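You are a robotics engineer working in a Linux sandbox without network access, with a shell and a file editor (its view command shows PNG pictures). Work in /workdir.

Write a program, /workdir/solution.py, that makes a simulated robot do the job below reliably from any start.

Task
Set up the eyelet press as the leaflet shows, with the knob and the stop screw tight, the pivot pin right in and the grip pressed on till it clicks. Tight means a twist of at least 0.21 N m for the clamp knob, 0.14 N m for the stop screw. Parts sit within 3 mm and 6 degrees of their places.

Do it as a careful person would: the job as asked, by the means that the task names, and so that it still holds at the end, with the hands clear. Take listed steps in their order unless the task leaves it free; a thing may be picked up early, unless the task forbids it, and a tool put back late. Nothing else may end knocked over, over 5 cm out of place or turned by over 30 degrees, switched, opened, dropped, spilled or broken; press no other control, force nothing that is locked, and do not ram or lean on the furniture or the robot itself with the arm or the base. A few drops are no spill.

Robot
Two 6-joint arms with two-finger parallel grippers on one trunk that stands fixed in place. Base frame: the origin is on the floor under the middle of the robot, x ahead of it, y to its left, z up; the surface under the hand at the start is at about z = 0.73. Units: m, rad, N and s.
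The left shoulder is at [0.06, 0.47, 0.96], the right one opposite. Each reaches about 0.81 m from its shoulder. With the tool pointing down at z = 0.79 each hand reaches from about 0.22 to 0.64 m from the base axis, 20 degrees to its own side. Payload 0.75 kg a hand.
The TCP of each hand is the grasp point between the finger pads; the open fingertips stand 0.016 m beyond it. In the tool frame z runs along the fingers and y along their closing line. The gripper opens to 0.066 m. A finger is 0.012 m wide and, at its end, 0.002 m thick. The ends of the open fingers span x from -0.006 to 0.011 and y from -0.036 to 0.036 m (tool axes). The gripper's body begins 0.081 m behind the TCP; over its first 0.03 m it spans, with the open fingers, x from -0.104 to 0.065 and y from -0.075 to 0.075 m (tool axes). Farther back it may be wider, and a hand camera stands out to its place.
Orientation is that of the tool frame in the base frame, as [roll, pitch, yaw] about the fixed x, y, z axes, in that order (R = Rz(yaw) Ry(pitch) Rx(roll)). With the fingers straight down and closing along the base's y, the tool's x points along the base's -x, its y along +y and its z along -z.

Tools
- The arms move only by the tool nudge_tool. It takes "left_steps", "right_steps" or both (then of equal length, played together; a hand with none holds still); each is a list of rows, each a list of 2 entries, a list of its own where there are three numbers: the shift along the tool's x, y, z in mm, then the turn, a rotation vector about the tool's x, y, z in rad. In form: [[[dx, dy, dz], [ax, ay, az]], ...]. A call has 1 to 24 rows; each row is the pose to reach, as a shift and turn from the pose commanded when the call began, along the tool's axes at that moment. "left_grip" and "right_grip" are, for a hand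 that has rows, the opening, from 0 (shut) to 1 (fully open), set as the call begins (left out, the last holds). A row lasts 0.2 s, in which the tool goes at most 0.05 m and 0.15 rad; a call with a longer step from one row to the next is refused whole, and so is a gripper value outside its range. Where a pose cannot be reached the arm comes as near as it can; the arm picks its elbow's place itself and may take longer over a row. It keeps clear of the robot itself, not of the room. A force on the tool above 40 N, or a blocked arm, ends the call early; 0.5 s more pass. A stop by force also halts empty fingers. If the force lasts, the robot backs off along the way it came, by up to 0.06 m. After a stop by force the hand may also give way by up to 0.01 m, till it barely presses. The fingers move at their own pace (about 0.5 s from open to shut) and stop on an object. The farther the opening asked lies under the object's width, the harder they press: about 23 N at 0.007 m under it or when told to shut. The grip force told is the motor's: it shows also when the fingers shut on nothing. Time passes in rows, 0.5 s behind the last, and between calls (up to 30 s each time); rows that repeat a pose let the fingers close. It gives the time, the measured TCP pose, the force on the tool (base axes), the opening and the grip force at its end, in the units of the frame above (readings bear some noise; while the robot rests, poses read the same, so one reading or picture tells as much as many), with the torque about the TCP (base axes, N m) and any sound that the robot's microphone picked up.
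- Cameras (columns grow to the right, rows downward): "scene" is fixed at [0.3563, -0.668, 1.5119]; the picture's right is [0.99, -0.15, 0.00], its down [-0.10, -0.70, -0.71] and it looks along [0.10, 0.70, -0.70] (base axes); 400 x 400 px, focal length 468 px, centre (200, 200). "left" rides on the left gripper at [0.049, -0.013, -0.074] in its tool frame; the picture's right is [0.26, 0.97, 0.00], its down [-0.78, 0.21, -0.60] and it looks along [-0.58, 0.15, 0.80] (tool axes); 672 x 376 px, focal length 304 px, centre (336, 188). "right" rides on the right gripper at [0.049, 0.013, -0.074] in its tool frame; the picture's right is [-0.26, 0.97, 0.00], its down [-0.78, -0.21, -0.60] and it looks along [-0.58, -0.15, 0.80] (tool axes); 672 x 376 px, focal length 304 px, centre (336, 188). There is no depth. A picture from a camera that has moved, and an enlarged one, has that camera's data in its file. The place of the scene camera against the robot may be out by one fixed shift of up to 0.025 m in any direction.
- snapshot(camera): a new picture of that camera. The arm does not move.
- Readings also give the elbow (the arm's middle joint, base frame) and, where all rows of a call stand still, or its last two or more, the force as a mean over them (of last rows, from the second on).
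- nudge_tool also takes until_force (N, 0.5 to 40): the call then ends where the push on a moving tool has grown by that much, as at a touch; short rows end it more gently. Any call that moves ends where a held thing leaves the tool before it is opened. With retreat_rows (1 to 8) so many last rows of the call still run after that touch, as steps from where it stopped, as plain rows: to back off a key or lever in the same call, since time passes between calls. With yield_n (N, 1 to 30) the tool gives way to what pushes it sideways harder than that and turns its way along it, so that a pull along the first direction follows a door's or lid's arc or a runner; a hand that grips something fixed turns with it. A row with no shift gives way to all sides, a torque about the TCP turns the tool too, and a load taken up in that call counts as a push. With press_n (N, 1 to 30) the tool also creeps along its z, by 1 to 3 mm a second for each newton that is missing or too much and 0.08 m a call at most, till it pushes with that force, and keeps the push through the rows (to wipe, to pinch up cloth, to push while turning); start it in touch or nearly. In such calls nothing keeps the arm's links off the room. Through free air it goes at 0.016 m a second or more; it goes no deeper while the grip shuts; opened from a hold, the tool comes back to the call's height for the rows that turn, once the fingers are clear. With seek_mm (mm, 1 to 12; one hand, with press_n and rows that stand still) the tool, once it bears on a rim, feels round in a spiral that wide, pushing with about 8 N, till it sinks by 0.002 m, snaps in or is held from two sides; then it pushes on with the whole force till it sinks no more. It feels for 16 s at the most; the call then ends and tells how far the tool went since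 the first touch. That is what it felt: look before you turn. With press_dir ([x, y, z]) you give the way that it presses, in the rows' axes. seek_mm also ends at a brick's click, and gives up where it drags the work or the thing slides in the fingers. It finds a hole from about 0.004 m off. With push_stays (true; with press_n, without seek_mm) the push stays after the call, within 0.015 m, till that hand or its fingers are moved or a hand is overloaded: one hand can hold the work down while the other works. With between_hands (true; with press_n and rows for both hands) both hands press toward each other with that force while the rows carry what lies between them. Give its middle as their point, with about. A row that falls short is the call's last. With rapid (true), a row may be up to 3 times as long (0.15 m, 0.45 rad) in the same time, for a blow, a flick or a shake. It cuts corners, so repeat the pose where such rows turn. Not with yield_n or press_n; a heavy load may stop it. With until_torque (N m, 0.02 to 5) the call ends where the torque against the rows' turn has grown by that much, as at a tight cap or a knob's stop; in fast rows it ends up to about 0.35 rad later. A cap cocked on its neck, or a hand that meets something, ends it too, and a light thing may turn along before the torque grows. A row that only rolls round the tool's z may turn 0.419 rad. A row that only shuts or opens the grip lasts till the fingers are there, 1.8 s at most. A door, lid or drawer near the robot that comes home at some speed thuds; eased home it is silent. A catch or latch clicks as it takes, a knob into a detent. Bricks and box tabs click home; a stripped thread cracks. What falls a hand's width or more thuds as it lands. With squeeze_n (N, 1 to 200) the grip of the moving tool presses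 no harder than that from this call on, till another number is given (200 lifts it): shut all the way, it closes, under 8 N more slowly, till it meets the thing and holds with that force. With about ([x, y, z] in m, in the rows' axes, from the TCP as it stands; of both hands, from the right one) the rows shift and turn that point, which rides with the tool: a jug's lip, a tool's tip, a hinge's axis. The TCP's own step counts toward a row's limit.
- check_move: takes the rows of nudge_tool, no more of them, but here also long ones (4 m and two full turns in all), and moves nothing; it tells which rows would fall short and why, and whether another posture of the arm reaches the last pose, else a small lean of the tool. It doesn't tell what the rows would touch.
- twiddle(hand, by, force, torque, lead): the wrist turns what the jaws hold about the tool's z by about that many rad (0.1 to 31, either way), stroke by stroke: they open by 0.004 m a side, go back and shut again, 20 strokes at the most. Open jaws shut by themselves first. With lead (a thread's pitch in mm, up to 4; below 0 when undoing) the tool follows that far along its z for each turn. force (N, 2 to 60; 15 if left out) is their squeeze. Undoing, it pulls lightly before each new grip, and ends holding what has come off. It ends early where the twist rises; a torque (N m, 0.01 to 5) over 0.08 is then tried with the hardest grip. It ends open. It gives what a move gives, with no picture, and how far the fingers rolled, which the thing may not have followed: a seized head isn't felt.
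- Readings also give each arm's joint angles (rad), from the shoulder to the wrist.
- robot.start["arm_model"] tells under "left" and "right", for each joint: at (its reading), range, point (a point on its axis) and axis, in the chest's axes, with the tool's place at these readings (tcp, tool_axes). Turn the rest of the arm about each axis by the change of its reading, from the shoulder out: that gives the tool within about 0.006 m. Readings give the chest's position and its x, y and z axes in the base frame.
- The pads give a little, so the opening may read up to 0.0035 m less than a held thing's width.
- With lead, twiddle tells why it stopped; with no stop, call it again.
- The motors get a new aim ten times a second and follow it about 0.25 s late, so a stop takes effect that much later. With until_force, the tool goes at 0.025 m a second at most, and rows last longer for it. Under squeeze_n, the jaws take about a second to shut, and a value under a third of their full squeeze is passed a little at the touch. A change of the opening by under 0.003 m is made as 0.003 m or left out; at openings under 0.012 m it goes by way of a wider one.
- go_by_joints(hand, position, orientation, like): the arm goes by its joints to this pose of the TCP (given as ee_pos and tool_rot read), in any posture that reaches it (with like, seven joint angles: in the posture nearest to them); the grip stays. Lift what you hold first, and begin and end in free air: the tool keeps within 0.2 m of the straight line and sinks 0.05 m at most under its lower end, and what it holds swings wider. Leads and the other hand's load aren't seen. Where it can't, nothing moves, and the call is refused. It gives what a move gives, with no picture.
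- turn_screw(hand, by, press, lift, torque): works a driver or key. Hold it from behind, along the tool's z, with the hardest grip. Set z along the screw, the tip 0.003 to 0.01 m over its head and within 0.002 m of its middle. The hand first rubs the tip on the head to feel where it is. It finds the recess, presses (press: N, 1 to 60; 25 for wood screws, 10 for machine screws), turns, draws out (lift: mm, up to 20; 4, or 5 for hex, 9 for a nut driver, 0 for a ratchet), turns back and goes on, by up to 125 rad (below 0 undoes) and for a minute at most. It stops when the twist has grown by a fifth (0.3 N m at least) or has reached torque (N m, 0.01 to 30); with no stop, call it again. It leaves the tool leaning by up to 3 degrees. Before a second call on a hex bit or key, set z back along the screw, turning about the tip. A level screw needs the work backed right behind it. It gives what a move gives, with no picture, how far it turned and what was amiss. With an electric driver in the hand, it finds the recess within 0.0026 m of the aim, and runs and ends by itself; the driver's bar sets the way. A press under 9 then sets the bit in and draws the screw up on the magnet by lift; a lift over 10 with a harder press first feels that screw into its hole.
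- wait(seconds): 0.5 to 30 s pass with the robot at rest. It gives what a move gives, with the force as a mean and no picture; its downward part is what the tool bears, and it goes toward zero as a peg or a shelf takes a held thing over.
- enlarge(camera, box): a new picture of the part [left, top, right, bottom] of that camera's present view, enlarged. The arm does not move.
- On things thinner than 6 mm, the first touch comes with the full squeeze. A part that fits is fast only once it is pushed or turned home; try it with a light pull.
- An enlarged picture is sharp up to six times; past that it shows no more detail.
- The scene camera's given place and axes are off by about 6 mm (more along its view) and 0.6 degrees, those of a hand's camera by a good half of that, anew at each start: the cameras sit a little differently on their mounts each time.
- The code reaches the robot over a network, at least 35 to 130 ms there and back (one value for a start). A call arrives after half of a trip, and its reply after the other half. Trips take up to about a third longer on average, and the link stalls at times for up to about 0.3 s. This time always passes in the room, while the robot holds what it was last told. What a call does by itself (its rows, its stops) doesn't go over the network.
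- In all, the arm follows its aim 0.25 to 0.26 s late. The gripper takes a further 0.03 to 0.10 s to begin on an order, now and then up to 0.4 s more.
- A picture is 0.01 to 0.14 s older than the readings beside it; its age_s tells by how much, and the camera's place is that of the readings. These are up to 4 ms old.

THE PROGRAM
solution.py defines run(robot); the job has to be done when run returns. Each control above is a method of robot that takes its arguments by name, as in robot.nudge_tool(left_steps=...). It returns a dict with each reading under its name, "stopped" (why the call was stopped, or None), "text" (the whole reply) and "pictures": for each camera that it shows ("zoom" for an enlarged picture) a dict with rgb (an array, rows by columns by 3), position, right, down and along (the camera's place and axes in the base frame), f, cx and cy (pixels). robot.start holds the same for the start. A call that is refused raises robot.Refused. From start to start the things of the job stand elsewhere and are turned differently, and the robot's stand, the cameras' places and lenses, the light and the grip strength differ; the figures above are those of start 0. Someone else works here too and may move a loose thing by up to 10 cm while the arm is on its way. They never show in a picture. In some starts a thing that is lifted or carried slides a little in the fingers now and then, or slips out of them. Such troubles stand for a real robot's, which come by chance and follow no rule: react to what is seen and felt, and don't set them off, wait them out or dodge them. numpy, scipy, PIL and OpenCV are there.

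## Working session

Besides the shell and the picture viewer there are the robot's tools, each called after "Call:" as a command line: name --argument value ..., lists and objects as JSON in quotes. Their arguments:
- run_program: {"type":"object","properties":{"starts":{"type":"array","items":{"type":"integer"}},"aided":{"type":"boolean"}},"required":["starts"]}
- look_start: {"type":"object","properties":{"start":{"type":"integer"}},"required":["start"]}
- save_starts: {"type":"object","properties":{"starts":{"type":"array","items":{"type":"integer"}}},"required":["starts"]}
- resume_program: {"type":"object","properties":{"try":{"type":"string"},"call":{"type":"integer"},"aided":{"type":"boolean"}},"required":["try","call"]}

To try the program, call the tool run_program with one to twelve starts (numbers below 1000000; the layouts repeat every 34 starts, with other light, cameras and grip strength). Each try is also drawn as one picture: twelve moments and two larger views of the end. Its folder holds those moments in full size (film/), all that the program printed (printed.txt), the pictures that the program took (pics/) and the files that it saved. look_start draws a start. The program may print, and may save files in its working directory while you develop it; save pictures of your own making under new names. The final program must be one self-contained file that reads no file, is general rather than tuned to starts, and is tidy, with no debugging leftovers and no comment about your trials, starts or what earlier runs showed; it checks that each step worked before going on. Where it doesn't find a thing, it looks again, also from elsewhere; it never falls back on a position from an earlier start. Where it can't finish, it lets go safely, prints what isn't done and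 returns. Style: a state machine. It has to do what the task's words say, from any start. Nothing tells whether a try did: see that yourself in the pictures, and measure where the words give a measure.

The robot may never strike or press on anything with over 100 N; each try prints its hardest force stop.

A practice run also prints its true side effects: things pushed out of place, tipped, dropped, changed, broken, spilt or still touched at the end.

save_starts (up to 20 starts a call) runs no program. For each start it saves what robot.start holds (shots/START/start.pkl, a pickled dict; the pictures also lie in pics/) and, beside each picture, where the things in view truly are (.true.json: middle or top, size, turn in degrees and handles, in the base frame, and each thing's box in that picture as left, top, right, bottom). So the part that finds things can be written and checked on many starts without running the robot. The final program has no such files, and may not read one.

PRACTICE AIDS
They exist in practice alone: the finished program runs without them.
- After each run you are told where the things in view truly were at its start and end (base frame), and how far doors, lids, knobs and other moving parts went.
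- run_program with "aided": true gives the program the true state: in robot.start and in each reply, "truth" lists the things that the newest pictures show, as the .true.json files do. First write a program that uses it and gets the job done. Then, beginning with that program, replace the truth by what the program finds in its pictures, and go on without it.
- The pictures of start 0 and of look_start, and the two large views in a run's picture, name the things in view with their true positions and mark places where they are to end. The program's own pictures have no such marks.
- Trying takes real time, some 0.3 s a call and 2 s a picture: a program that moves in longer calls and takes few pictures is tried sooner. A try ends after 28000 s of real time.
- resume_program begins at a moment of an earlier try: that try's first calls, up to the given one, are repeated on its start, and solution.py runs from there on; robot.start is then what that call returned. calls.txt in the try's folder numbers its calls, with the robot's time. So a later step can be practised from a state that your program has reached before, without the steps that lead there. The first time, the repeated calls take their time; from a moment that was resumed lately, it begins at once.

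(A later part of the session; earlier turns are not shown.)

```bash
cd /workdir && wc -l src/*.py && ls runs | tail -15
```

```text
   148 src/a_base.py
   120 src/b_shape.py
   233 src/c_models.py
   227 src/d_vision.py
   180 src/e_plan.py
    88 src/f_calib.py
   192 src/g_arm.py
   225 src/h_find.py
   411 src/i_sight.py
   243 src/j_hold.py
   256 src/k_work.py
   277 src/l_fit.py
   145 src/m_secure.py
   269 src/n_job.py
  3014 total
052_start121
053_start68
053_start73
053_start79
053_start81
054_start136
054_start138
054_start140
054_start141
054_start142
054_start143
054_start147
054_start149
054_start152
054_start175
```

```bash
cd /workdir && cat ov.sh rg.sh ed.sh mk.sh; W=130 bash ov.sh 054 136 | head -90
```

```text
for d in runs/$1_start${2:-*}; do echo "== $d"; grep -E "TROUBLE|TEXT|Trace|Error|VERDICT|END|DUMP|STOPPED" $d/log.txt | grep -v "torque grew" | cut -c1-${W:-170} | sed 's/  */ /g; s/\[ /[/g' | awk '{k=$0; sub(/^\[[0-9]+\] /,"",k); if(k==p){n++} else {if(n>0)print "   (x" n+1 ")"; n=0; print}; p=k} END{if(n>0)print "   (x" n+1 ")"}'; done
# rg.sh run start from to : log lines between call numbers
awk -v a=$3 -v b=$4 '{n=substr($1,2)+0; if(n>=a&&n<=b)print}' runs/$1_start$2/log.txt | sed "s/  */ /g; s/\[ /[/g; s/ \]/]/g; s/{'foot_top_z': //" | grep -vE "${X:-record| press | near |STATE| ways }" | grep -E "${G:-.}" | cut -c1-${W:-150}
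#!/bin/bash
# usage: bash ed.sh <<'E' ... E   (python with sub/between)
cd /workdir && (echo "from ed import *"; cat) | PYTHONPATH=dev:$PYTHONPATH python -
#!/bin/bash
cd /workdir && cat src/*.py dev/hooks.py dev/$1.py > solution.py && python -m py_compile solution.py && python -m pyflakes solution.py 2>/dev/null | grep -v "imported but" | head
== runs/054_start136
[75] DUMP sur real 119 robot 79
[767] TROUBLE the lever does not go in 
[790] TROUBLE the right arm cannot follow a line 
[882] TROUBLE the lever does not go in 
[910] TROUBLE there is no way to handle the pin 
[1013] TROUBLE the lever does not go in 
[1044] TROUBLE the fingers missed the lever 
   (x2)
[1091] TROUBLE the lever lies otherwise than was thought 
[1260] STOPPED nudge_tool stopped in row 4 (right hand): the force on the tool passed its limit at 40 N (the readings are from aft
[1267] TEXT ['heard: thud']
[1293] TROUBLE the grip is not in its seat 
[1343] TEXT ['heard: snap']
[1344] TEXT ['left hand out of reach, approached as far as the arm can: row 1 (row 1: the arm would meet the other arm; short by 0
[1346] TROUBLE the left arm was stopped: a pose was out of reach 
[1352] TEXT ['heard: pop']
[1354] TROUBLE the right arm was stopped: it ended far from its aim 
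[1370] TROUBLE 'grip' Traceback (most recent call last):
KeyError: 'grip'
[1388] TROUBLE 'grip' Traceback (most recent call last):
KeyError: 'grip'
[1408] TROUBLE 'grip' Traceback (most recent call last):
KeyError: 'grip'
[1427] TROUBLE 'grip' Traceback (most recent call last):
KeyError: 'grip'
[1455] TROUBLE 'grip' Traceback (most recent call last):
KeyError: 'grip'
[1475] TROUBLE 'grip' Traceback (most recent call last):
KeyError: 'grip'
[1497] TROUBLE 'grip' Traceback (most recent call last):
KeyError: 'grip'
[1514] TROUBLE 'grip' Traceback (most recent call last):
KeyError: 'grip'
[1531] TROUBLE 'grip' Traceback (most recent call last):
KeyError: 'grip'
[1548] TROUBLE 'grip' Traceback (most recent call last):
KeyError: 'grip'
[1565] TROUBLE 'grip' Traceback (most recent call last):
KeyError: 'grip'
[1582] TROUBLE 'grip' Traceback (most recent call last):
KeyError: 'grip'
[1599] TROUBLE 'grip' Traceback (most recent call last):
KeyError: 'grip'
[1616] TROUBLE 'grip' Traceback (most recent call last):
KeyError: 'grip'
[1636] TROUBLE 'grip' Traceback (most recent call last):
KeyError: 'grip'
[1654] TROUBLE 'grip' Traceback (most recent call last):
KeyError: 'grip'
[1672] TROUBLE 'grip' Traceback (most recent call last):
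KeyError: 'grip'
[1693] TROUBLE 'grip' Traceback (most recent call last):
KeyError: 'grip'
[1713] TROUBLE 'grip' Traceback (most recent call last):
KeyError: 'grip'
[1731] TROUBLE 'grip' Traceback (most recent call last):
KeyError: 'grip'
[1742] VERDICT shoe [5 0 0] die [6 -1 0] knob [6 -1 0] screw [6 -1 0] spring [6 -2 0] ram [6 -1 0] lever [9 -2 0] pin 
[1742] END t 3650.5 {'shoe': 0.5, 'die': 0.5, 'knob': 0.25, 'screw': 0.5, 'spring': 0.25, 'ram': 0.5, 'lever': 12.25, 'grip': 22.5
[1742] DUMP end real 3251 robot 3024
```

```bash
cd /workdir && wc -c src/*.py && cat src/l_fit.py
```

```text
  4179 src/a_base.py
  5225 src/b_shape.py
 11111 src/c_models.py
 10820 src/d_vision.py
  9864 src/e_plan.py
  4297 src/f_calib.py
  9755 src/g_arm.py
 12231 src/h_find.py
 24854 src/i_sight.py
 14004 src/j_hold.py
 14195 src/k_work.py
 16715 src/l_fit.py
  8414 src/m_secure.py
 13140 src/n_job.py
158804 total


# ------------------------------------------------------------------- fitting

COARSE_TO_FINE = (14, 8, 5, 3, 2, 1.5)
BLOCKED = 0.0028
# From so far above its seat the ram slides down by itself, whereas it would jam if it were drawn out.
GUIDED = 0.065


class Fitter(Handler):
    """Brings parts into their seats."""

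    def __init__(self, robot):
        super().__init__(robot)
        self.drift_doubt, self.at_seat, self.watched, self.stances = np.eye(3), None, None, {}

    def target(self, stance, distance):
        """The tool's pose that holds the part so far before its seat.

        A part that meets a rim skids the way that the arm gives, so it is aimed a little to the other side of its hole.
        """
        arm, name = self.arms[stance.hand], self.held[stance.hand][0]
        seat, frame = SEATS[name], self.frame(name)
        P = seat.offered(frame, distance)
        skid = skid_way(stance.hand, arm.q, P[:3, 3], frame[:3, :3] @ seat.way) * 0.0008 * (distance > seat.rim - 0.0046)
        return shifted(self.carried(stance.hand, P, stance.T), arm.drift - skid)

    def misfit(self, hand):
        """How far the held part is from its seat: along its way in, and across it."""
        name, G = self.held[hand]
        frame, seat = self.frame(name), SEATS[name]
        way, place = frame[:3, :3] @ seat.way, shifted(frame @ seat.T, self.arms[hand].drift)
        d = gap(matched(name, self.arms[hand].tool() @ G, place), place)[0]
        return d @ way, d - way * (d @ way)

    def fit_near(self, eye, view, name, T, point):
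        """Fits a thing whose turn is known well in an enlarged picture; gives a point's shift and its covariance."""
        shape, prior, others = SHAPES[name], pinned(spread(0.0015, 0.006), T, point), self.screens(eye, [name])
        fit = max((fit_edges(shape, T, [view], prior, others, widths) for widths in (COARSE_TO_FINE, COARSE_TO_FINE[2:])), key=merit)
        if merit(fit) < 0.62:
            swung = slid(view.crop(point, 0.06, 2500), shape, T, 18, others)[1]
            again = fit_edges(shape, shifted(T, apply(swung @ inv(T), point) - point), [view], prior, others, COARSE_TO_FINE[1:])
            fit = again if merit(again) > max(merit(fit) + 0.1, 0.55) else fit
        ray = point - view.T[:3, 3]
        cover = fit.doubt(point, 0.006) + np.outer(ray, ray) * 0.01 ** 2 + np.eye(3) * 0.0001 ** 2
        shift = apply(fit.T @ inv(T), point) - point
        note("  near", eye, name, merit(fit), fit.count, shift @ self.calibration.press[:3, :3] / MM, np.sqrt(np.diag(cover)) / MM)
        show("near_" + name, view, [(shape, fit.T)], others)
        return (shift, cover) if merit(fit) > 0.4 and view.inside(view.project(point)[0]) else (np.zeros(3), np.eye(3))

    def gauge_lever(self, hand, view):
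        """Finds in a side view how far the lever sticks out of the fingers, which that hand's own camera cannot tell."""
        tool, others = self.arms[hand].tool(), self.screens(OTHER[hand], ["lever"])
        T = tool @ self.held[hand][1]
        fits = [fit_edges(SHAPES["lever"], shifted(T, T[:3, 2] * d * MM), [view], spread(0.002, 0.01), others, (6, 4, 2.5, 1.5), most=300)
                for d in range(-21, 22, 3)]
        fit = max(fits, key=lambda f: merit(f) - 3 * norm(gap(T, f.T)[0]))
        note("gauge", merit(fit), fit.count, gap(T, fit.T)[0] @ T[:3, :3] / MM, np.round([merit(f) for f in fits], 2))
        show("gauge", view, [(SHAPES["lever"], fit.T)], others)
        if merit(fit) > 0.5:
            self.held[hand] = ("lever", inv(tool) @ shifted(T, T[:3, 2] * (gap(T, fit.T)[0] @ T[:3, 2])))

    def gauge_tilt(self, hand, view):
        """Finds in a side view how far a part has swung between the fingers, which its own camera misses if it sees it end on."""
        tool, (name, G) = self.arms[hand].tool(), self.held[hand]
        shape, others, pinch = SHAPES[name], self.screens(OTHER[hand], [name]), apply(tool, PINCH)
        starts = [turned(tool @ G, tool[:3, 1] * a * DEG, pinch) for a in sorted(range(-36, 37, 6), key=abs)]
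        prior = spread(0.0015, (0.01, 0.06, 0.01), tool[:3, :3])
        fits = [fit_edges(shape, T, [view], pinned(prior, T, pinch), others, (5, 3, 2, 1.5), most=300) for T in starts]
        fit = max(fits, key=merit)
        angle = swing((tool @ G)[:3, 2], fit.T[:3, 2]) @ tool[:3, 1]
        note("gauge tilt", merit(fit), merit(fits[0]), fit.count, angle / DEG)
        show("gauge", view, [(shape, fit.T)], others)
        if merit(fit) > 0.6 and abs(angle) > 8 * DEG:
            self.held[hand] = (name, turned(G, EY * angle, PINCH))
            self.check_held(hand)

    def gauge_swing(self, eye, view):
        """Finds in a view from above how the lever is turned within its play on the pin, where a touch may have moved it."""
        T, others = self.things["lever"], self.screens(eye, ["lever"])
        starts = [turned(T, EZ * a * DEG, T[:3, 3]) for a in np.linspace(-5, 5, 21)]
        prior = spread(0.0003, (0.002, 0.002, 0.01))
        fits = [fit_edges(SHAPES["lever"], S, [view], pinned(prior, S, T[:3, 3]), others, (4, 2.5, 1.5), most=300) for S in starts]
        fit = max(fits, key=lambda f: merit(f) - norm(gap(T, f.T)[1]))
        note("gauge swing", merit(fit), fit.count, gap(T, fit.T)[1] / DEG, np.round([merit(f) for f in fits], 2))
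        if merit(fit) > 0.58:
            self.things["lever"] = fit.T

    def sight_seat(self, hand, eye):
        """Sees a held part and its seat in one picture, and so learns how far the arm's readings drift from the truth."""
        arm, (name, G) = self.arms[hand], self.held[hand]
        seat, frame = SEATS[name], self.frame(name)
        mouth, centre = seat.before(frame, seat.rim)[:3, 3], middle(name, arm.tool() @ G)
        view = self.look(eye, (mouth + centre) / 2, max(0.036, norm(mouth - centre) / 2 + 0.02))
        if eye == hand:
            self.check_held(hand, view)
        elif not self.sight_press(eye, [self.look(eye), view]):
            return
        elif name == "lever":
            self.gauge_lever(hand, view.crop(mouth, 0.045, 2500))
        elif name in TWISTS:
            self.gauge_tilt(hand, view.crop(centre, 0.045, 3000))
        if name == "grip" and abs(unit(mouth - view.T[:3, 3]) @ frame[:3, 0]) < 0.7:
            self.gauge_swing(eye, view.crop(mouth, 0.06, 2500))
        T = arm.tool() @ self.held[hand][1]
        host, host_doubt = self.fit_near(eye, view, seat.host, self.things.get(seat.host, self.calibration.press), mouth)
        part, part_doubt = self.fit_near(eye, view, name, T, matched(name, T, frame @ seat.T)[:3, 3])
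        news, noise = host - part - arm.drift, host_doubt + part_doubt
        doubt = self.drift_doubt * max(1, news @ np.linalg.solve(self.drift_doubt + noise, news) / 3)
        gain = doubt @ np.linalg.inv(doubt + noise)
        arm.drift, self.drift_doubt = arm.drift + gain @ news, doubt - gain @ doubt + np.eye(3) * 0.0002 ** 2
        note("drift", arm.drift @ frame[:3, :3] / MM, "off", -self.misfit(hand)[1] @ frame[:3, :3] / MM)

    def broadside(self, hand, name, point):
        """The side from which a hand can well look across a part's way in."""
        side = unit((SHOULDER[hand] - point) * (1, 1, 0)) + 0.65 * EZ
        way = self.frame(name)[:3, :3] @ SEATS[name].way * (1, 1, 0)
        return side - 0.8 * way * (side @ way)

    def watch(self, hand):
        """Brings the other hand's camera to where it sees the held part's way in from another side."""
        name, other = self.held[hand][0], OTHER[hand]
        mouth = SEATS[name].before(self.frame(name), SEATS[name].entry + 0.004)[:3, 3]
        return other != self.steadying and self.visit(other, mouth, 0.17, self.broadside(other, name, mouth), without=[name], room=0.03)

    def check_room(self, stance):
        """Makes sure that the hand still has room at the seat after the part has swung between its fingers."""
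        hand, T = stance.hand, self.target(stance, SEATS[self.held[stance.hand][0]].release)
        q, space = inverse(hand, T), self.spaces(self.held[hand][0])[hand]
        if norm(gap(T, stance.T)[1]) > 4 * DEG and (q is None or space.crowding(q, self.arms[hand].width, -0.0015) == math.inf):
            raise Trouble("the " + self.held[hand][0] + " has shifted in the fingers")

    def line_up(self, stance, attempt):
        """Holds the part right before its seat; later attempts try to either side, where the cameras leave the most doubt."""
        hand, arm, name = stance.hand, self.arms[stance.hand], self.held[stance.hand][0]
        arm.drift, self.drift_doubt = np.zeros(3), np.eye(3) * 0.001 ** 2
        self.sight_seat(hand, hand)
        if self.watched is None and (attempt or name == "lever" or np.trace(self.drift_doubt) > 0.0015 ** 2):
            self.watched = self.watch(hand)
        if self.watched:
            self.sight_seat(hand, OTHER[hand])
        way = self.frame(name)[:3, :3] @ SEATS[name].way
        across = np.eye(3) - np.outer(way, way)
        sizes, axes = np.linalg.eigh(across @ self.drift_doubt @ across)
        outward = axes[:, -1] * np.sign(axes[:, -1] @ (stance.T[:3, 3] - SHOULDER[hand]))
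        arm.drift = arm.drift + outward * (-1) ** (attempt + 1) * math.sqrt(attempt // 2 * sizes[-1] * 0.7)
        arm.drift = arm.drift + across @ self.rng.normal(size=3) * 0.0001 * max(attempt - 3, 0)
        self.check_room(stance)
        arm.settle(self.target(stance, SEATS[name].entry), self.held[hand][1][:3, 3], 0.0009, 3)

    def push(self, stance, distance, force=0.0):
        """Moves the held part toward a place on its way in, leaning on it with a force; tells whether the arm was stopped.

        The lever goes a little high, so that its nose clears the edge of the floor between the cheeks.
        """
        arm, name = self.arms[stance.hand], self.held[stance.hand][0]
        way = self.frame(name)[:3, :3] @ SEATS[name].way
        T = shifted(self.target(stance, distance), EZ * 0.0012 * (name == "lever"))
        stopped = arm.line(T, free=False, pace=0.004, push=way * force)
        along, across = self.misfit(stance.hand)
        note("step", distance / MM, force, along / MM, -across @ self.calibration.press[:3, :3] / MM)
        self.check_grip(stance.hand)
        if along < distance + BLOCKED:
            arm.drift = arm.drift - 0.3 * across * (1, 1, name != "lever")
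        return bool(stopped)

    def advance(self, stance):
        """Moves a lined-up part in by steps, a little harder where it sticks; tells whether it went straight in."""
        arm, name = self.arms[stance.hand], self.held[stance.hand][0]
        last, lined_up = SEATS[name].release - 0.002, arm.drift
        first = max(SEATS[name].rim - 0.0045, last)
        for distance in np.linspace(first, last, math.ceil((first - last) / 0.009) + 1):
            forces = {"spring": (0,), "knob": (0, 1.5), "lever": (0,) if distance == first else (0, 3), "pin": (0, 4, 7)}
            for force in forces.get(name, (0, 4)):
                if self.push(stance, distance, force) or norm(arm.drift - lined_up) > 0.0025:
                    return False
                if self.misfit(stance.hand)[0] < max(distance, last + 0.0017) + BLOCKED:
                    break
            else:
                return False
        return True

    def centre_knob(self, stance):
        """Brings the knob, and the shoe's hole in which it hangs, right over the thread, so that it can drop in by itself.

        A knob that meets its thread off centre jumps into line and knocks the die out of the shoe.
        """
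        hand, arm, press, thread = stance.hand, self.arms[stance.hand], self.calibration.press, SEATS["knob"].T[:3, 3]
        prior, hover = spread((0.003, 0.001, 0.0002), (0.002, 0.002, 0.02), press[:3, :3]), 0.013
        for attempt in range(30):
            views = [self.look(hand, apply(press, (-0.04, 0, 0.02)), 0.055)]
            self.check_held(hand, views[0])
            foot = fit_edges(SHAPES["press"], press, views, spread(0.002, 0.005), self.screens(hand, ["press"]), COARSE_TO_FINE[1:]).T
            shoe = fit_edges(SHAPES["shoe"], foot @ SEATS["shoe"].T, views, prior, self.screens(hand, ["shoe"]), COARSE_TO_FINE[1:])
            hole = (apply(shoe.T, (-0.06, 0, 0)) - apply(foot, thread)) * (1, 1, 0) * (merit(shoe) > 0.4)
            tip = (arm.tool() @ self.held[hand][1])[:3, 3] - apply(foot, thread) - EZ * hover
            note("centre", merit(shoe), hole @ press[:3, :3] / MM, tip @ press[:3, :3] / MM)
            if max(norm(tip[:2]), norm(hole) - 0.0005) < 0.00042 + 0.000015 * attempt:
                return stance
            arm.drift = arm.drift - 0.35 * (tip + hole / 2 * (norm(hole) > 0.0009))
            T = self.target(stance, hover)
            arm.line(shifted(T, EZ * 0.002), T, free=False, pace=0.004)
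        return None

    def catch(self, stance):
        """Gives a screw a short turn in the mouth of its thread; gives the stance after it if a light pull shows that it has caught."""
        hand, space = stance.hand, self.spaces(self.held[stance.hand][0])[stance.hand]
        for angle in (24, 15, 8):
            after = stance.screwed(angle * DEG)
            if after.cost < math.inf:
                after.check(space)
            if after.cost < stance.cost + 4:
                break
        else:
            after.opening, after.back = stance.opening, stance.back
        self.push(after, THREAD - 0.0018)
        height = self.misfit(hand)[0]
        self.push(after, height + 0.0036)
        felt = self.misfit(hand)[0]
        self.check_held(hand)
        seen = self.misfit(hand)[0]
        if seen < THREAD - 0.0025 or min(felt, seen) > height + 0.0014:
            return None
        self.push(after, height)
        return after

    def cradle(self, stance, depth=0.0005):
        """Brings the lever's nose down to the floor between the cheeks and so deep to their back; there its eye lines up with their holes.

        The nose bears on the floor at the latest when the lever swings between the fingers.
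        """
        hand, arm, lead, before = stance.hand, self.arms[stance.hand], np.zeros(3), self.held[stance.hand][1]
        way = self.calibration.press[:3, :3] @ SEATS["lever"].way
        for attempt in range(12):
            self.check_held(hand)
            along, across = self.misfit(hand)
            left = way * along + across + self.calibration.press[:3, 1] * depth
            note("cradle", -left @ self.calibration.press[:3, :3] / MM)
            bears = attempt > 1 and norm(gap(before, self.held[hand][1])[1]) > 2.5 * DEG
            if bears or max(left @ way - depth / 2, abs(left[2])) < 0.0007 + 0.0002 * attempt:
                return stance
            lead += 0.4 * np.clip(left, -0.0015, 0.0015) * bool(attempt)
            with contextlib.suppress(Trouble):
                arm.line(shifted(self.target(stance, 0), lead + self.calibration.press[:3, 1] * depth), free=False, pace=0.004)
        return stance

    def insert(self, stance):
        """Lines a held part up by sight and moves it in, anew whenever it meets the rim; gives the stance in which it ends.

        A screw that does not come out for a new attempt has caught its thread.
        """
        hand, arm, name = stance.hand, self.arms[stance.hand], self.held[stance.hand][0]
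        seat, self.watched, depths = SEATS[name], None, itertools.cycle((0.001, 0.0025, -0.001, 0.004))
        finish = {"knob": self.centre_knob, "screw": self.catch, "lever": self.cradle}.get(name, lambda same: same)
        arm.drift, arm.heard = np.zeros(3), ""
        self.park(OTHER[hand])
        self.travel(hand, inverse(hand, shifted(stance.T, stance.place.exits[-1])))
        self.sight_press(hand, [self.look(hand)])
        self.check_held(hand)
        self.check_room(stance)
        arm.line(self.target(stance, seat.entry))
        self.way_out[hand], self.at_seat = (stance.T, stance.place.exits[0], stance.opening), name
        for attempt in range(10):
            self.line_up(stance, attempt)
            if self.advance(stance) and (after := finish(stance)):
                return after
            along = self.misfit(hand)[0]
            if name == "ram" and along < GUIDED:
                return stance
            arm.line(shifted(arm.tool(), self.frame(name)[:3, :3] @ seat.way * (along - seat.entry)), free=False, pace=0.006)
            if name in TWISTS and self.misfit(hand)[0] < THREAD + 0.0025:
                self.push(stance, along)
                return stance
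            if self.steadying and along < seat.rim - 0.005:
                self.cradle(self.stances["lever"], next(depths))
        raise Trouble("the " + name + " does not go in")
```

```bash
cd /workdir && cat src/m_secure.py src/n_job.py
```

```text
# ------------------------------------------------------ checking and securing

class Finisher(Fitter):
    """Checks parts that are in their seats, and drives them home."""

    def shortfall(self, name):
        """How far a part in its seat still has to go."""
        return (SEATS[name].T[:3, 3] - apply(inv(self.frame(name)), self.things[name][:3, 3])) @ SEATS[name].way

    def sway(self):
        """The shift that would bring the grip to the middle of the lever's sideways play."""
        press = self.calibration.press
        return -press[:3, 0] * middle("grip", inv(press) @ self.things["grip"])[0]

    def fit_seated(self, hand, name, views, least, within=math.inf):
        """Fits a part on the line of its way in; tells whether it is there, straight and within so much of its seat."""
        shape, seat, frame, others = SHAPES[name], SEATS[name], self.frame(name), self.screens(hand, [name])
        turn = (0.005, 0.005, 0.015) if name == "shoe" else (0.03, 0.03, 0.6 if name in SPINS else 0.03)
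        prior = spread(0.0003 if name == "lever" else 0.0008 + 0.004 * np.abs(seat.way), turn, frame[:3, :3])
        rough = [view.crop(middle(name, frame @ seat.T), shape.radius + 0.025, 2200) for view in views[1::2]]
        distances = (0, 0.003, 0.006, 0.009, self.shortfall(name))
        starts = [spun(seat.before(frame, d), a * DEG) for d in distances if d < within for a in SPINS.get(name, (0,))]
        if name == "lever":
            starts = [turned(starts[0], EZ * a * DEG, starts[0][:3, 3]) for a in (0, -2, 2)]
        fits = [(fit_edges(shape, T, rough, prior, others, (4, 3, 2), most=300), T) for T in starts]
        fit, start = max(fits, key=lambda pair: pair[0].support)
        fit = fit_edges(shape, fit.T, views, prior, others, (3, 2, 1.3), start)
        off = gap(frame @ seat.T, fit.T)[0] @ frame[:3, :3]
        astray = max(norm(np.cross(off, seat.way)), off @ seat.way)
        straight = astray < 0.003 and norm(swing(start[:3, 2], fit.T[:3, 2])) < 6 * DEG
        there = merit(fit) > least and straight and -off @ seat.way < within
        note("seated", name, merit(fit), fit.count, off / MM, swing(start[:3, 2], fit.T[:3, 2]) / DEG, colour_share(name, fit.T, views[-1], self.neutral[hand]))
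        show("seated_" + name, views[-1], [(shape, fit.T)], others)
        if there:
            self.things[name] = fit.T
        return there

    def measure(self, name, hand, within):
        """Sees a part and the press in the same pictures, from other sides if need be; tells whether it is in its seat.

        How the lever and its grip are swung shows only from above.
        """
        seat, radius = SEATS[name], SHAPES[name].radius
        place = self.frame(name) @ seat.T
        spot = apply(place, {"shoe": (-0.05, 0, 0.012), "grip": -EZ * 0.01}.get(name, EZ * PINCHES[name][0][0] * MM))
        for eye in [eye for eye in (hand, OTHER[hand], hand) if eye != self.steadying]:
            views = []
            self.park(OTHER[eye])
            for side in [EZ] * (name in ("lever", "grip")) + [self.broadside(eye, name, spot)]:
                if self.visit(eye, spot, 0.18 + radius / 2, side + self.rng.normal(size=3) * 0.1, without=SEATS, room=0.025):
                    pair = [self.look(eye), self.look(eye, middle(name, place), radius + 0.025)]
                    views += pair if self.sight_press(eye, pair) else []
            framed = views and (seat.host == "press" or self.fit_seated(eye, seat.host, views, 0.4))
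            if framed and self.fit_seated(eye, name, views, 0.54, within):
                return True
        return False

    def stroke(self, sweep, height, squeeze):
        """Grips a head, turns it through a sweep, opens and turns back; tells the turns made and the twist felt at their end."""
        hand, arm = sweep[0].hand, self.arms[sweep[0].hand]
        path = arm.postures([shifted(stance.T, EZ * height) for stance in sweep])
        arm.opening = 0
        stopped = arm.follow(path[1:], pace=1, free=False, push=-EZ, squeeze_n=squeeze)
        reached = int(np.argmin([norm(q - arm.angles()) for q in path]))
        twist = (arm.reply[hand + "_torque"] + np.cross(gap(sweep[0].place.P, arm.tool())[0], arm.reply[hand + "_ft_force"]))[2]
        note("stroke", height / MM, reached, len(path) - 1, arm.width / MM, twist, arm.reply[hand + "_torque"][2], arm.reply[hand + "_ft_force"])
        if abs(arm.width - sweep[0].hold.width) > 0.005:
            raise Trouble("the fingers missed the head that they were to turn")
        arm.opening = sweep[0].opening
        arm.follow(path[max(reached - 1, 0)::-1], pace=1, squeeze_n=200)
        return reached / (len(path) - 1) * (len(sweep) - 1) * NOTCH / 360, math.inf if stopped else twist

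    def tighten(self, name):
        """Runs a thread down with a grip that slips before it strips; tells whether the twist grew by as much as is asked."""
        sweep = best_sweep(name, self.calibration.press @ SEATS[name].T, self.spaces(name))
        if not sweep:
            raise Trouble("there is no way to turn the " + name)
        hand, arm, height = sweep[0].hand, self.arms[sweep[0].hand], self.shortfall(name)
        height = THREAD if height > THREAD - 0.002 else height
        T = shifted(sweep[0].T, EZ * height)
        self.park(OTHER[hand])
        self.withdraw(hand)
        arm.opening = sweep[0].opening = sweep[0].hold.width + 0.012
        self.travel(hand, inverse(hand, shifted(T, -T[:3, 2] * 0.04)))
        self.sight_press(hand, [self.look(hand)])
        self.way_out[hand] = (T, -T[:3, 2] * 0.04, arm.opening)
        arm.settle(T, PINCH, 0.001)
        loose, felt = [0.1], 0
        while height > (-0.3 if felt > 1 else -1.5) * PITCH:
            turns, twist = self.stroke(sweep, max(height, 0), 22 if height > PITCH else 30)
            height -= max(turns, 0.05) * PITCH
            if height > PITCH:
                loose.append(twist)
            else:
                felt += twist - np.median(loose) > TWISTS[name]
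            if twist == math.inf and height < 0.3 * PITCH:
                break
        self.withdraw(hand)
        return felt > 0

    def poke(self, name, forces):
        """Presses a part home with shut fingertips, harder and harder; tells whether it clicked."""
        stance = best_poke(name, self.things[name], self.spaces(name))
        if stance is None:
            self.make_room(name)
            return False
        hand, arm, out = stance.hand, self.arms[stance.hand], stance.place.exits[0]
        self.park(OTHER[hand])
        self.withdraw(hand)
        arm.opening = 0
        self.travel(hand, inverse(hand, shifted(stance.T, out)))
        self.way_out[hand] = (stance.T, out, 0)
        arm.settle(shifted(stance.T, unit(out) * 0.003), limit=0.001)
        T, arm.heard = shifted(stance.T, -unit(out) * self.shortfall(name)), ""
        aim = T
        for force in forces:
            stopped = arm.line(aim, free=False, pace=0.003, push=-unit(out) * force)
            stray = gap(arm.tool(), T)[0]
            note("poke", force, -stray @ self.calibration.press[:3, :3] / MM, np.array(arm.reply[hand + "_ft_force"]) @ self.calibration.press[:3, :3])
            if stopped or arm.clicked() or norm(stray) > 0.007:
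                break
            aim = shifted(aim, stray - unit(out) * (stray @ unit(out)))
        arm.relax()
        self.withdraw(hand)
        return arm.clicked()

    def straighten(self):
        """Swings the lever straight by shutting the fingers lightly round the place where the grip belongs."""
        P = shifted(self.things["grip"], self.sway())
        chain = cheapest_chain("grip", [Place(P, [], slant=0.8, goal=goal) for goal in (False, True)], self.spaces("grip"))[1]
        if not chain:
            raise Trouble("there is no way to straighten the lever")
        hand, arm, T, out = chain[0].hand, self.arms[chain[0].hand], chain[0].T, chain[0].back * 0.05
        self.park(OTHER[hand])
        self.withdraw(hand)
        arm.opening = 0.05
        self.travel(hand, inverse(hand, shifted(T, out)))
        self.sight_press(hand, [self.look(hand)])
        self.way_out[hand] = (T, out, arm.opening)
        arm.settle(T, PINCH, (0.0007, 0.002, 0.001))
        note("straighten", self.sway() @ self.calibration.press[:3, :3] / MM, (inv(T) @ arm.tool())[:3, 3] / MM, T[2, 1])
        arm.grip(0, 10)
        self.withdraw(hand)


# ------------------------------------------------------------------- the job

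# The forces with which a part is pushed home while it is held, and afterwards with the fingertips.
PUSHES = {"shoe": (3,), "pin": (4, 7, 10), "grip": (4, 8, 11, 14)}
POKES = {"shoe": (1.5, 3), "pin": (2, 5, 9), "grip": range(4, 35, 3)}
# The part that, once fitted, keeps another from being taken out.
LOCKS = {"shoe": "knob", "die": "ram", "spring": "ram", "ram": "lever"}
PATIENCE = 22


class Job(Finisher):
    """The state machine: each state does one step and gives the state that follows."""

    def __init__(self, robot):
        super().__init__(robot)
        self.part, self.moving, self.hand = "shoe", None, "left"
        self.secured, self.checked, self.unseen, self.unfelt, self.unwanted = set(), set(), set(), set(), set()
        self.calibrated, self.reviewed = False, False
        self.searches, self.repeats, self.troubles = (collections.Counter() for _ in range(3))

    def run(self):
        state = self.calibrating
        while state:
            note("STATE", state.__name__, self.part)
            try:
                state = state()
            except Exception as trouble:
                print("Trouble while fitting the", self.part + ":", str(trouble)[:80])
                note("TROUBLE", trouble, "" if isinstance(trouble, Trouble) else traceback.format_exc())
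                self.troubles[self.part] += 1
                state = self.recovering
            if state and self.troubles[self.part] > PATIENCE:
                state = self.finishing

    def calibrating(self):
        views = []
        for arm in self.arms.values():
            arm.reset()
        for hand in HANDS:
            self.park(OTHER[hand])
            self.find_press(hand)
            self.things = dict.fromkeys(("clutter", "backdrop"), self.calibration.press)
            views += self.calibrate(hand)
        self.things["leaflet"] = leaflet_pose(views, self.calibration.press)
        self.calibrated = True
        return self.choosing

    def missing(self):
        """The things that are to be looked for: all for a while, and the part that is due until it is found."""
        return [name for name in BOARDS[::-1] + tuple(SEATS) if name not in self.things and not self.holder(name)
                and (self.searches[name] < 2 or name in (self.part, MATES.get(self.part)))]

    def choosing(self):
        """Goes through the parts in the leaflet's order, and at the end checks them all once more."""
        due = [name for name in SEATS if name not in self.checked]
        if not due and not self.reviewed:
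            self.checked, self.reviewed = set(), True
            return self.choosing
        if not due:
            return self.finishing
        self.part = "pin" if self.steadying else due[0]
        if self.part in self.placed:
            return self.checking
        if self.missing():
            self.unwanted = set(SEATS)
        self.unwanted = {name for name in self.unwanted if self.holder(name)}
        if self.unwanted:
            return self.unloading
        if self.missing():
            return self.searching
        self.things.pop("clutter", None)
        return self.fetching

    def searching(self):
        """Looks for what is missing; a part that got lost may also have dropped back to where it was, or into its seat."""
        names = self.missing()
        name = names[0]
        names = [name] if name in BOARDS else names
        if name in self.last_seen:
            places = [self.last_seen[name]] + [stance.place.P for part, stance in self.pickups.items() if part == name]
            places += [self.things[board] @ T for part, (board, T) in STOWED.items() if part == name and board in self.things]
            hole = self.frame("die") @ SEATS["die"].T
            if not any(self.confirm(name, Fit(T), cocked(hole) * (name == "die" and norm(gap(hole, T)[0]) < 0.02)) for T in places[:2]):
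                self.survey(names, middle(name, places[0]), 0.07 * (1 + self.searches[name]))
        else:
            centre = apply(self.calibration.press, (-0.05, -0.25 if name == "rest" else 0.24, 0))
            self.survey(names, centre, 0.17 * (1 + self.searches[name]))
        for sought in names:
            self.searches[sought] = 0 if sought in self.things else self.searches[sought] + 1
        if name in self.things:
            if name in TWISTS and self.way_back(name) is not None and self.things[name][2, 2] > 0.995:
                self.placed.add(name)
            return self.choosing
        self.troubles[self.part] += 2 * (name in (self.part, MATES.get(self.part)))
        if name == self.part != "lever" and name in self.last_seen:
            self.things[name] = self.frame(name) @ SEATS[name].T
            self.placed.add(name)
        raise Trouble("the " + name + " was not found")

    def next_moves(self):
        """The part to handle now and its stances. The pin has to be in hand before the lever goes to its seat."""
        if self.part != "lever":
            return self.plan_past_others(self.part)
        if self.holder("pin"):
            chain = self.plan("pin")
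            return self.plan_past_others("lever") if len(chain) == 1 else ("pin", chain)
        name, chain = self.plan_past_others("lever")
        return self.plan_past_others("pin") if name == "lever" and 0 < len(chain) < 3 else (name, chain)

    def fetching(self):
        """Makes the next move toward holding the part that is due before its seat; a mate that finds no way books its stance first."""
        self.moving, chain = self.next_moves()
        note("PLAN", self.moving, " | ".join("%s c%.1f+%.1f t%.0f" % (s.hand[0], s.cost, s.hold.cost, math.acos(min(1, -s.T[2, 2])) / DEG) for s in chain))
        if not chain and self.brush["die"] > 0.002 and "knob" in self.placed - self.secured and self.repeats["knob"] < 2:
            return self.clearing
        if not chain:
            self.unwanted, self.booked = set(SEATS), {}
            self.make_room(self.moving)
            if self.moving in MATES:
                self.plan(self.moving)
            raise Trouble("there is no way to handle the " + self.moving)
        self.hand, self.stances[self.moving] = chain[0].hand, chain[0]
        if chain[0].place.seated:
            return self.inserting
        if self.holder(self.moving):
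            self.put(chain[0])
        else:
            self.troubles[self.part] += 0.25
            self.take(self.moving, chain[0])
            self.unwanted = set() if chain[-1].place.seated else {self.moving}
        return self.choosing

    def clearing(self):
        """Takes the knob out again, if it only stands in its thread, when it leaves no room to put the die back."""
        self.repeats["knob"] += 1
        self.unwanted = set(SEATS)
        loose = not self.held and self.measure("knob", self.hand, math.inf) and self.shortfall("knob") > THREAD - 0.0012
        if loose and (chain := self.plan("knob", aside=True)):
            self.moving = "knob"
            self.placed.remove("knob")
            self.take("knob", chain[0])
        return self.choosing

    def unloading(self):
        """Lays a held part on a clear spot of the bench, or else puts it back where it was; the ram would roll if it were dropped."""
        self.steadying, self.moving = None, max(self.unwanted)
        hand = self.holder(self.moving)
        self.withdraw(hand)
        for drop in (0,) if self.moving == "ram" else (0, 0.003, 0.008):
            if chain := self.plan(self.moving, aside=True, drop=drop):
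                break
        self.check_grip(hand)
        self.put(chain[0] if chain else self.pickups[self.moving])
        return self.choosing

    def inserting(self):
        self.stances[self.part] = self.insert(self.stances[self.part])
        if self.part != "lever":
            return self.releasing
        self.steadying = self.hand
        return self.choosing

    def releasing(self):
        """Pushes the part home, if it is one that is pushed, and lets go of it."""
        arm, stance = self.arms[self.hand], self.stances[self.part]
        for force in PUSHES.get(self.part, ()):
            if arm.clicked() or self.part == "pin" and self.misfit(self.hand)[0] < 0.0008:
                break
            if self.push(stance, 0, force):
                break
        self.placed.add(self.part)
        self.secured = self.secured | {self.part} if arm.clicked() and self.part == "grip" else self.secured - {self.part}
        self.let_go(stance)
        self.checked -= {"die"} if self.part == "knob" else set()
        return self.choosing

    def checking(self):
        """Looks whether the part sits as it should, and decides what it still needs."""
        name = self.part
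        self.unseen.discard(name)
        locked = LOCKS.get(name) in self.placed
        if not self.measure(name, self.hand, 0.0022 if locked else math.inf):
            if locked or name in self.secured - {"shoe", "pin"} or self.reviewed and name == "lever":
                self.checked.add(name)
                self.unseen.add(name)
                return self.choosing
            undone = {name, "pin", "grip"} if name == "lever" else {name}
            self.placed, self.checked = self.placed - undone, self.checked - undone
            self.forget(name)
            raise Trouble("the " + name + " is not in its seat")
        if self.steadying and self.shortfall(name) < 0.014:
            self.part, self.hand, self.steadying = "lever", self.steadying, None
            return self.releasing
        if name not in self.secured:
            if name in TWISTS:
                return self.tightening
            if name == "grip" or name in POKES and self.shortfall(name) > 0.0007:
                return self.pressing
        if self.shortfall(name) > (0.0014 if name in (*TWISTS, "pin") else 0.0022):
            self.secured.discard(name)
            self.placed -= {name} - set(TWISTS) - set(POKES)
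            raise Trouble("the " + name + " is not right in")
        if name == "grip" and norm(self.sway()) > 0.0013 + 0.0003 * self.repeats["lever"] ** 2:
            return self.straightening
        self.checked.add(name)
        if name == "die" and "knob" not in self.placed and self.shortfall("shoe") > 0.0007:
            self.checked.remove("shoe")
            self.secured.discard("shoe")
        return self.choosing

    def tightening(self):
        """Tightens a thread, and once more if the joints' friction hid the twist the first time."""
        if self.tighten(self.part):
            self.unfelt.discard(self.part)
        elif self.part not in self.unfelt:
            self.unfelt.add(self.part)
            return self.checking
        self.secured |= {self.part, SEATS[self.part].host}
        self.checked -= {"die"} if self.part == "knob" else set()
        return self.checking

    def pressing(self):
        """Presses the part home with the fingertips, harder each time that it has to be done again."""
        self.repeats[self.part] += 1
        if not self.poke(self.part, np.minimum(np.multiply(POKES[self.part], self.repeats[self.part]), 34)) and self.part == "grip":
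            raise Trouble("the grip has not clicked")
        self.secured.add(self.part)
        return self.checking

    def straightening(self):
        self.repeats["lever"] += 1
        self.straighten()
        return self.checking

    def recovering(self):
        """Finds out what the hands still hold and gets them clear; the part that gave trouble will be taken up afresh."""
        for hand, (name, _) in list(self.held.items()):
            self.arms[hand].grip(0)
            if self.arms[hand].width < EMPTY:
                self.things[name] = self.arms[hand].tool() @ self.held.pop(hand)[1]
                if name == self.at_seat != "lever":
                    self.placed.add(name)
                else:
                    self.forget(name)
        if self.steadying and not (self.holder("lever") and "pin" in self.placed):
            self.steadying, self.unwanted = None, set(MATES)
        self.unwanted.add(self.moving)
        self.checked -= {SEATS[self.part].host} - self.secured
        for hand in set(HANDS) - {self.steadying}:
            self.withdraw(hand)
        return self.choosing if self.calibrated else self.calibrating

    def finishing(self):
        """Lays down what the hands still hold, takes them clear of the press and reports."""
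        self.steadying = None
        for hand in HANDS * 2:
            try:
                if hand in self.held:
                    self.unwanted = {self.held[hand][0]}
                    self.unloading()
                self.park(hand)
            except Exception as trouble:
                print("The", hand, "hand was held up on its way clear:", trouble)
                self.held.pop(hand, None)
                self.arms[hand].opening = OPEN
        due = [name for name in SEATS if name not in self.checked - self.unseen - self.unfelt]
        print("Not fitted, or not confirmed: " + ", ".join(due) if due else "The press is set up.")
```

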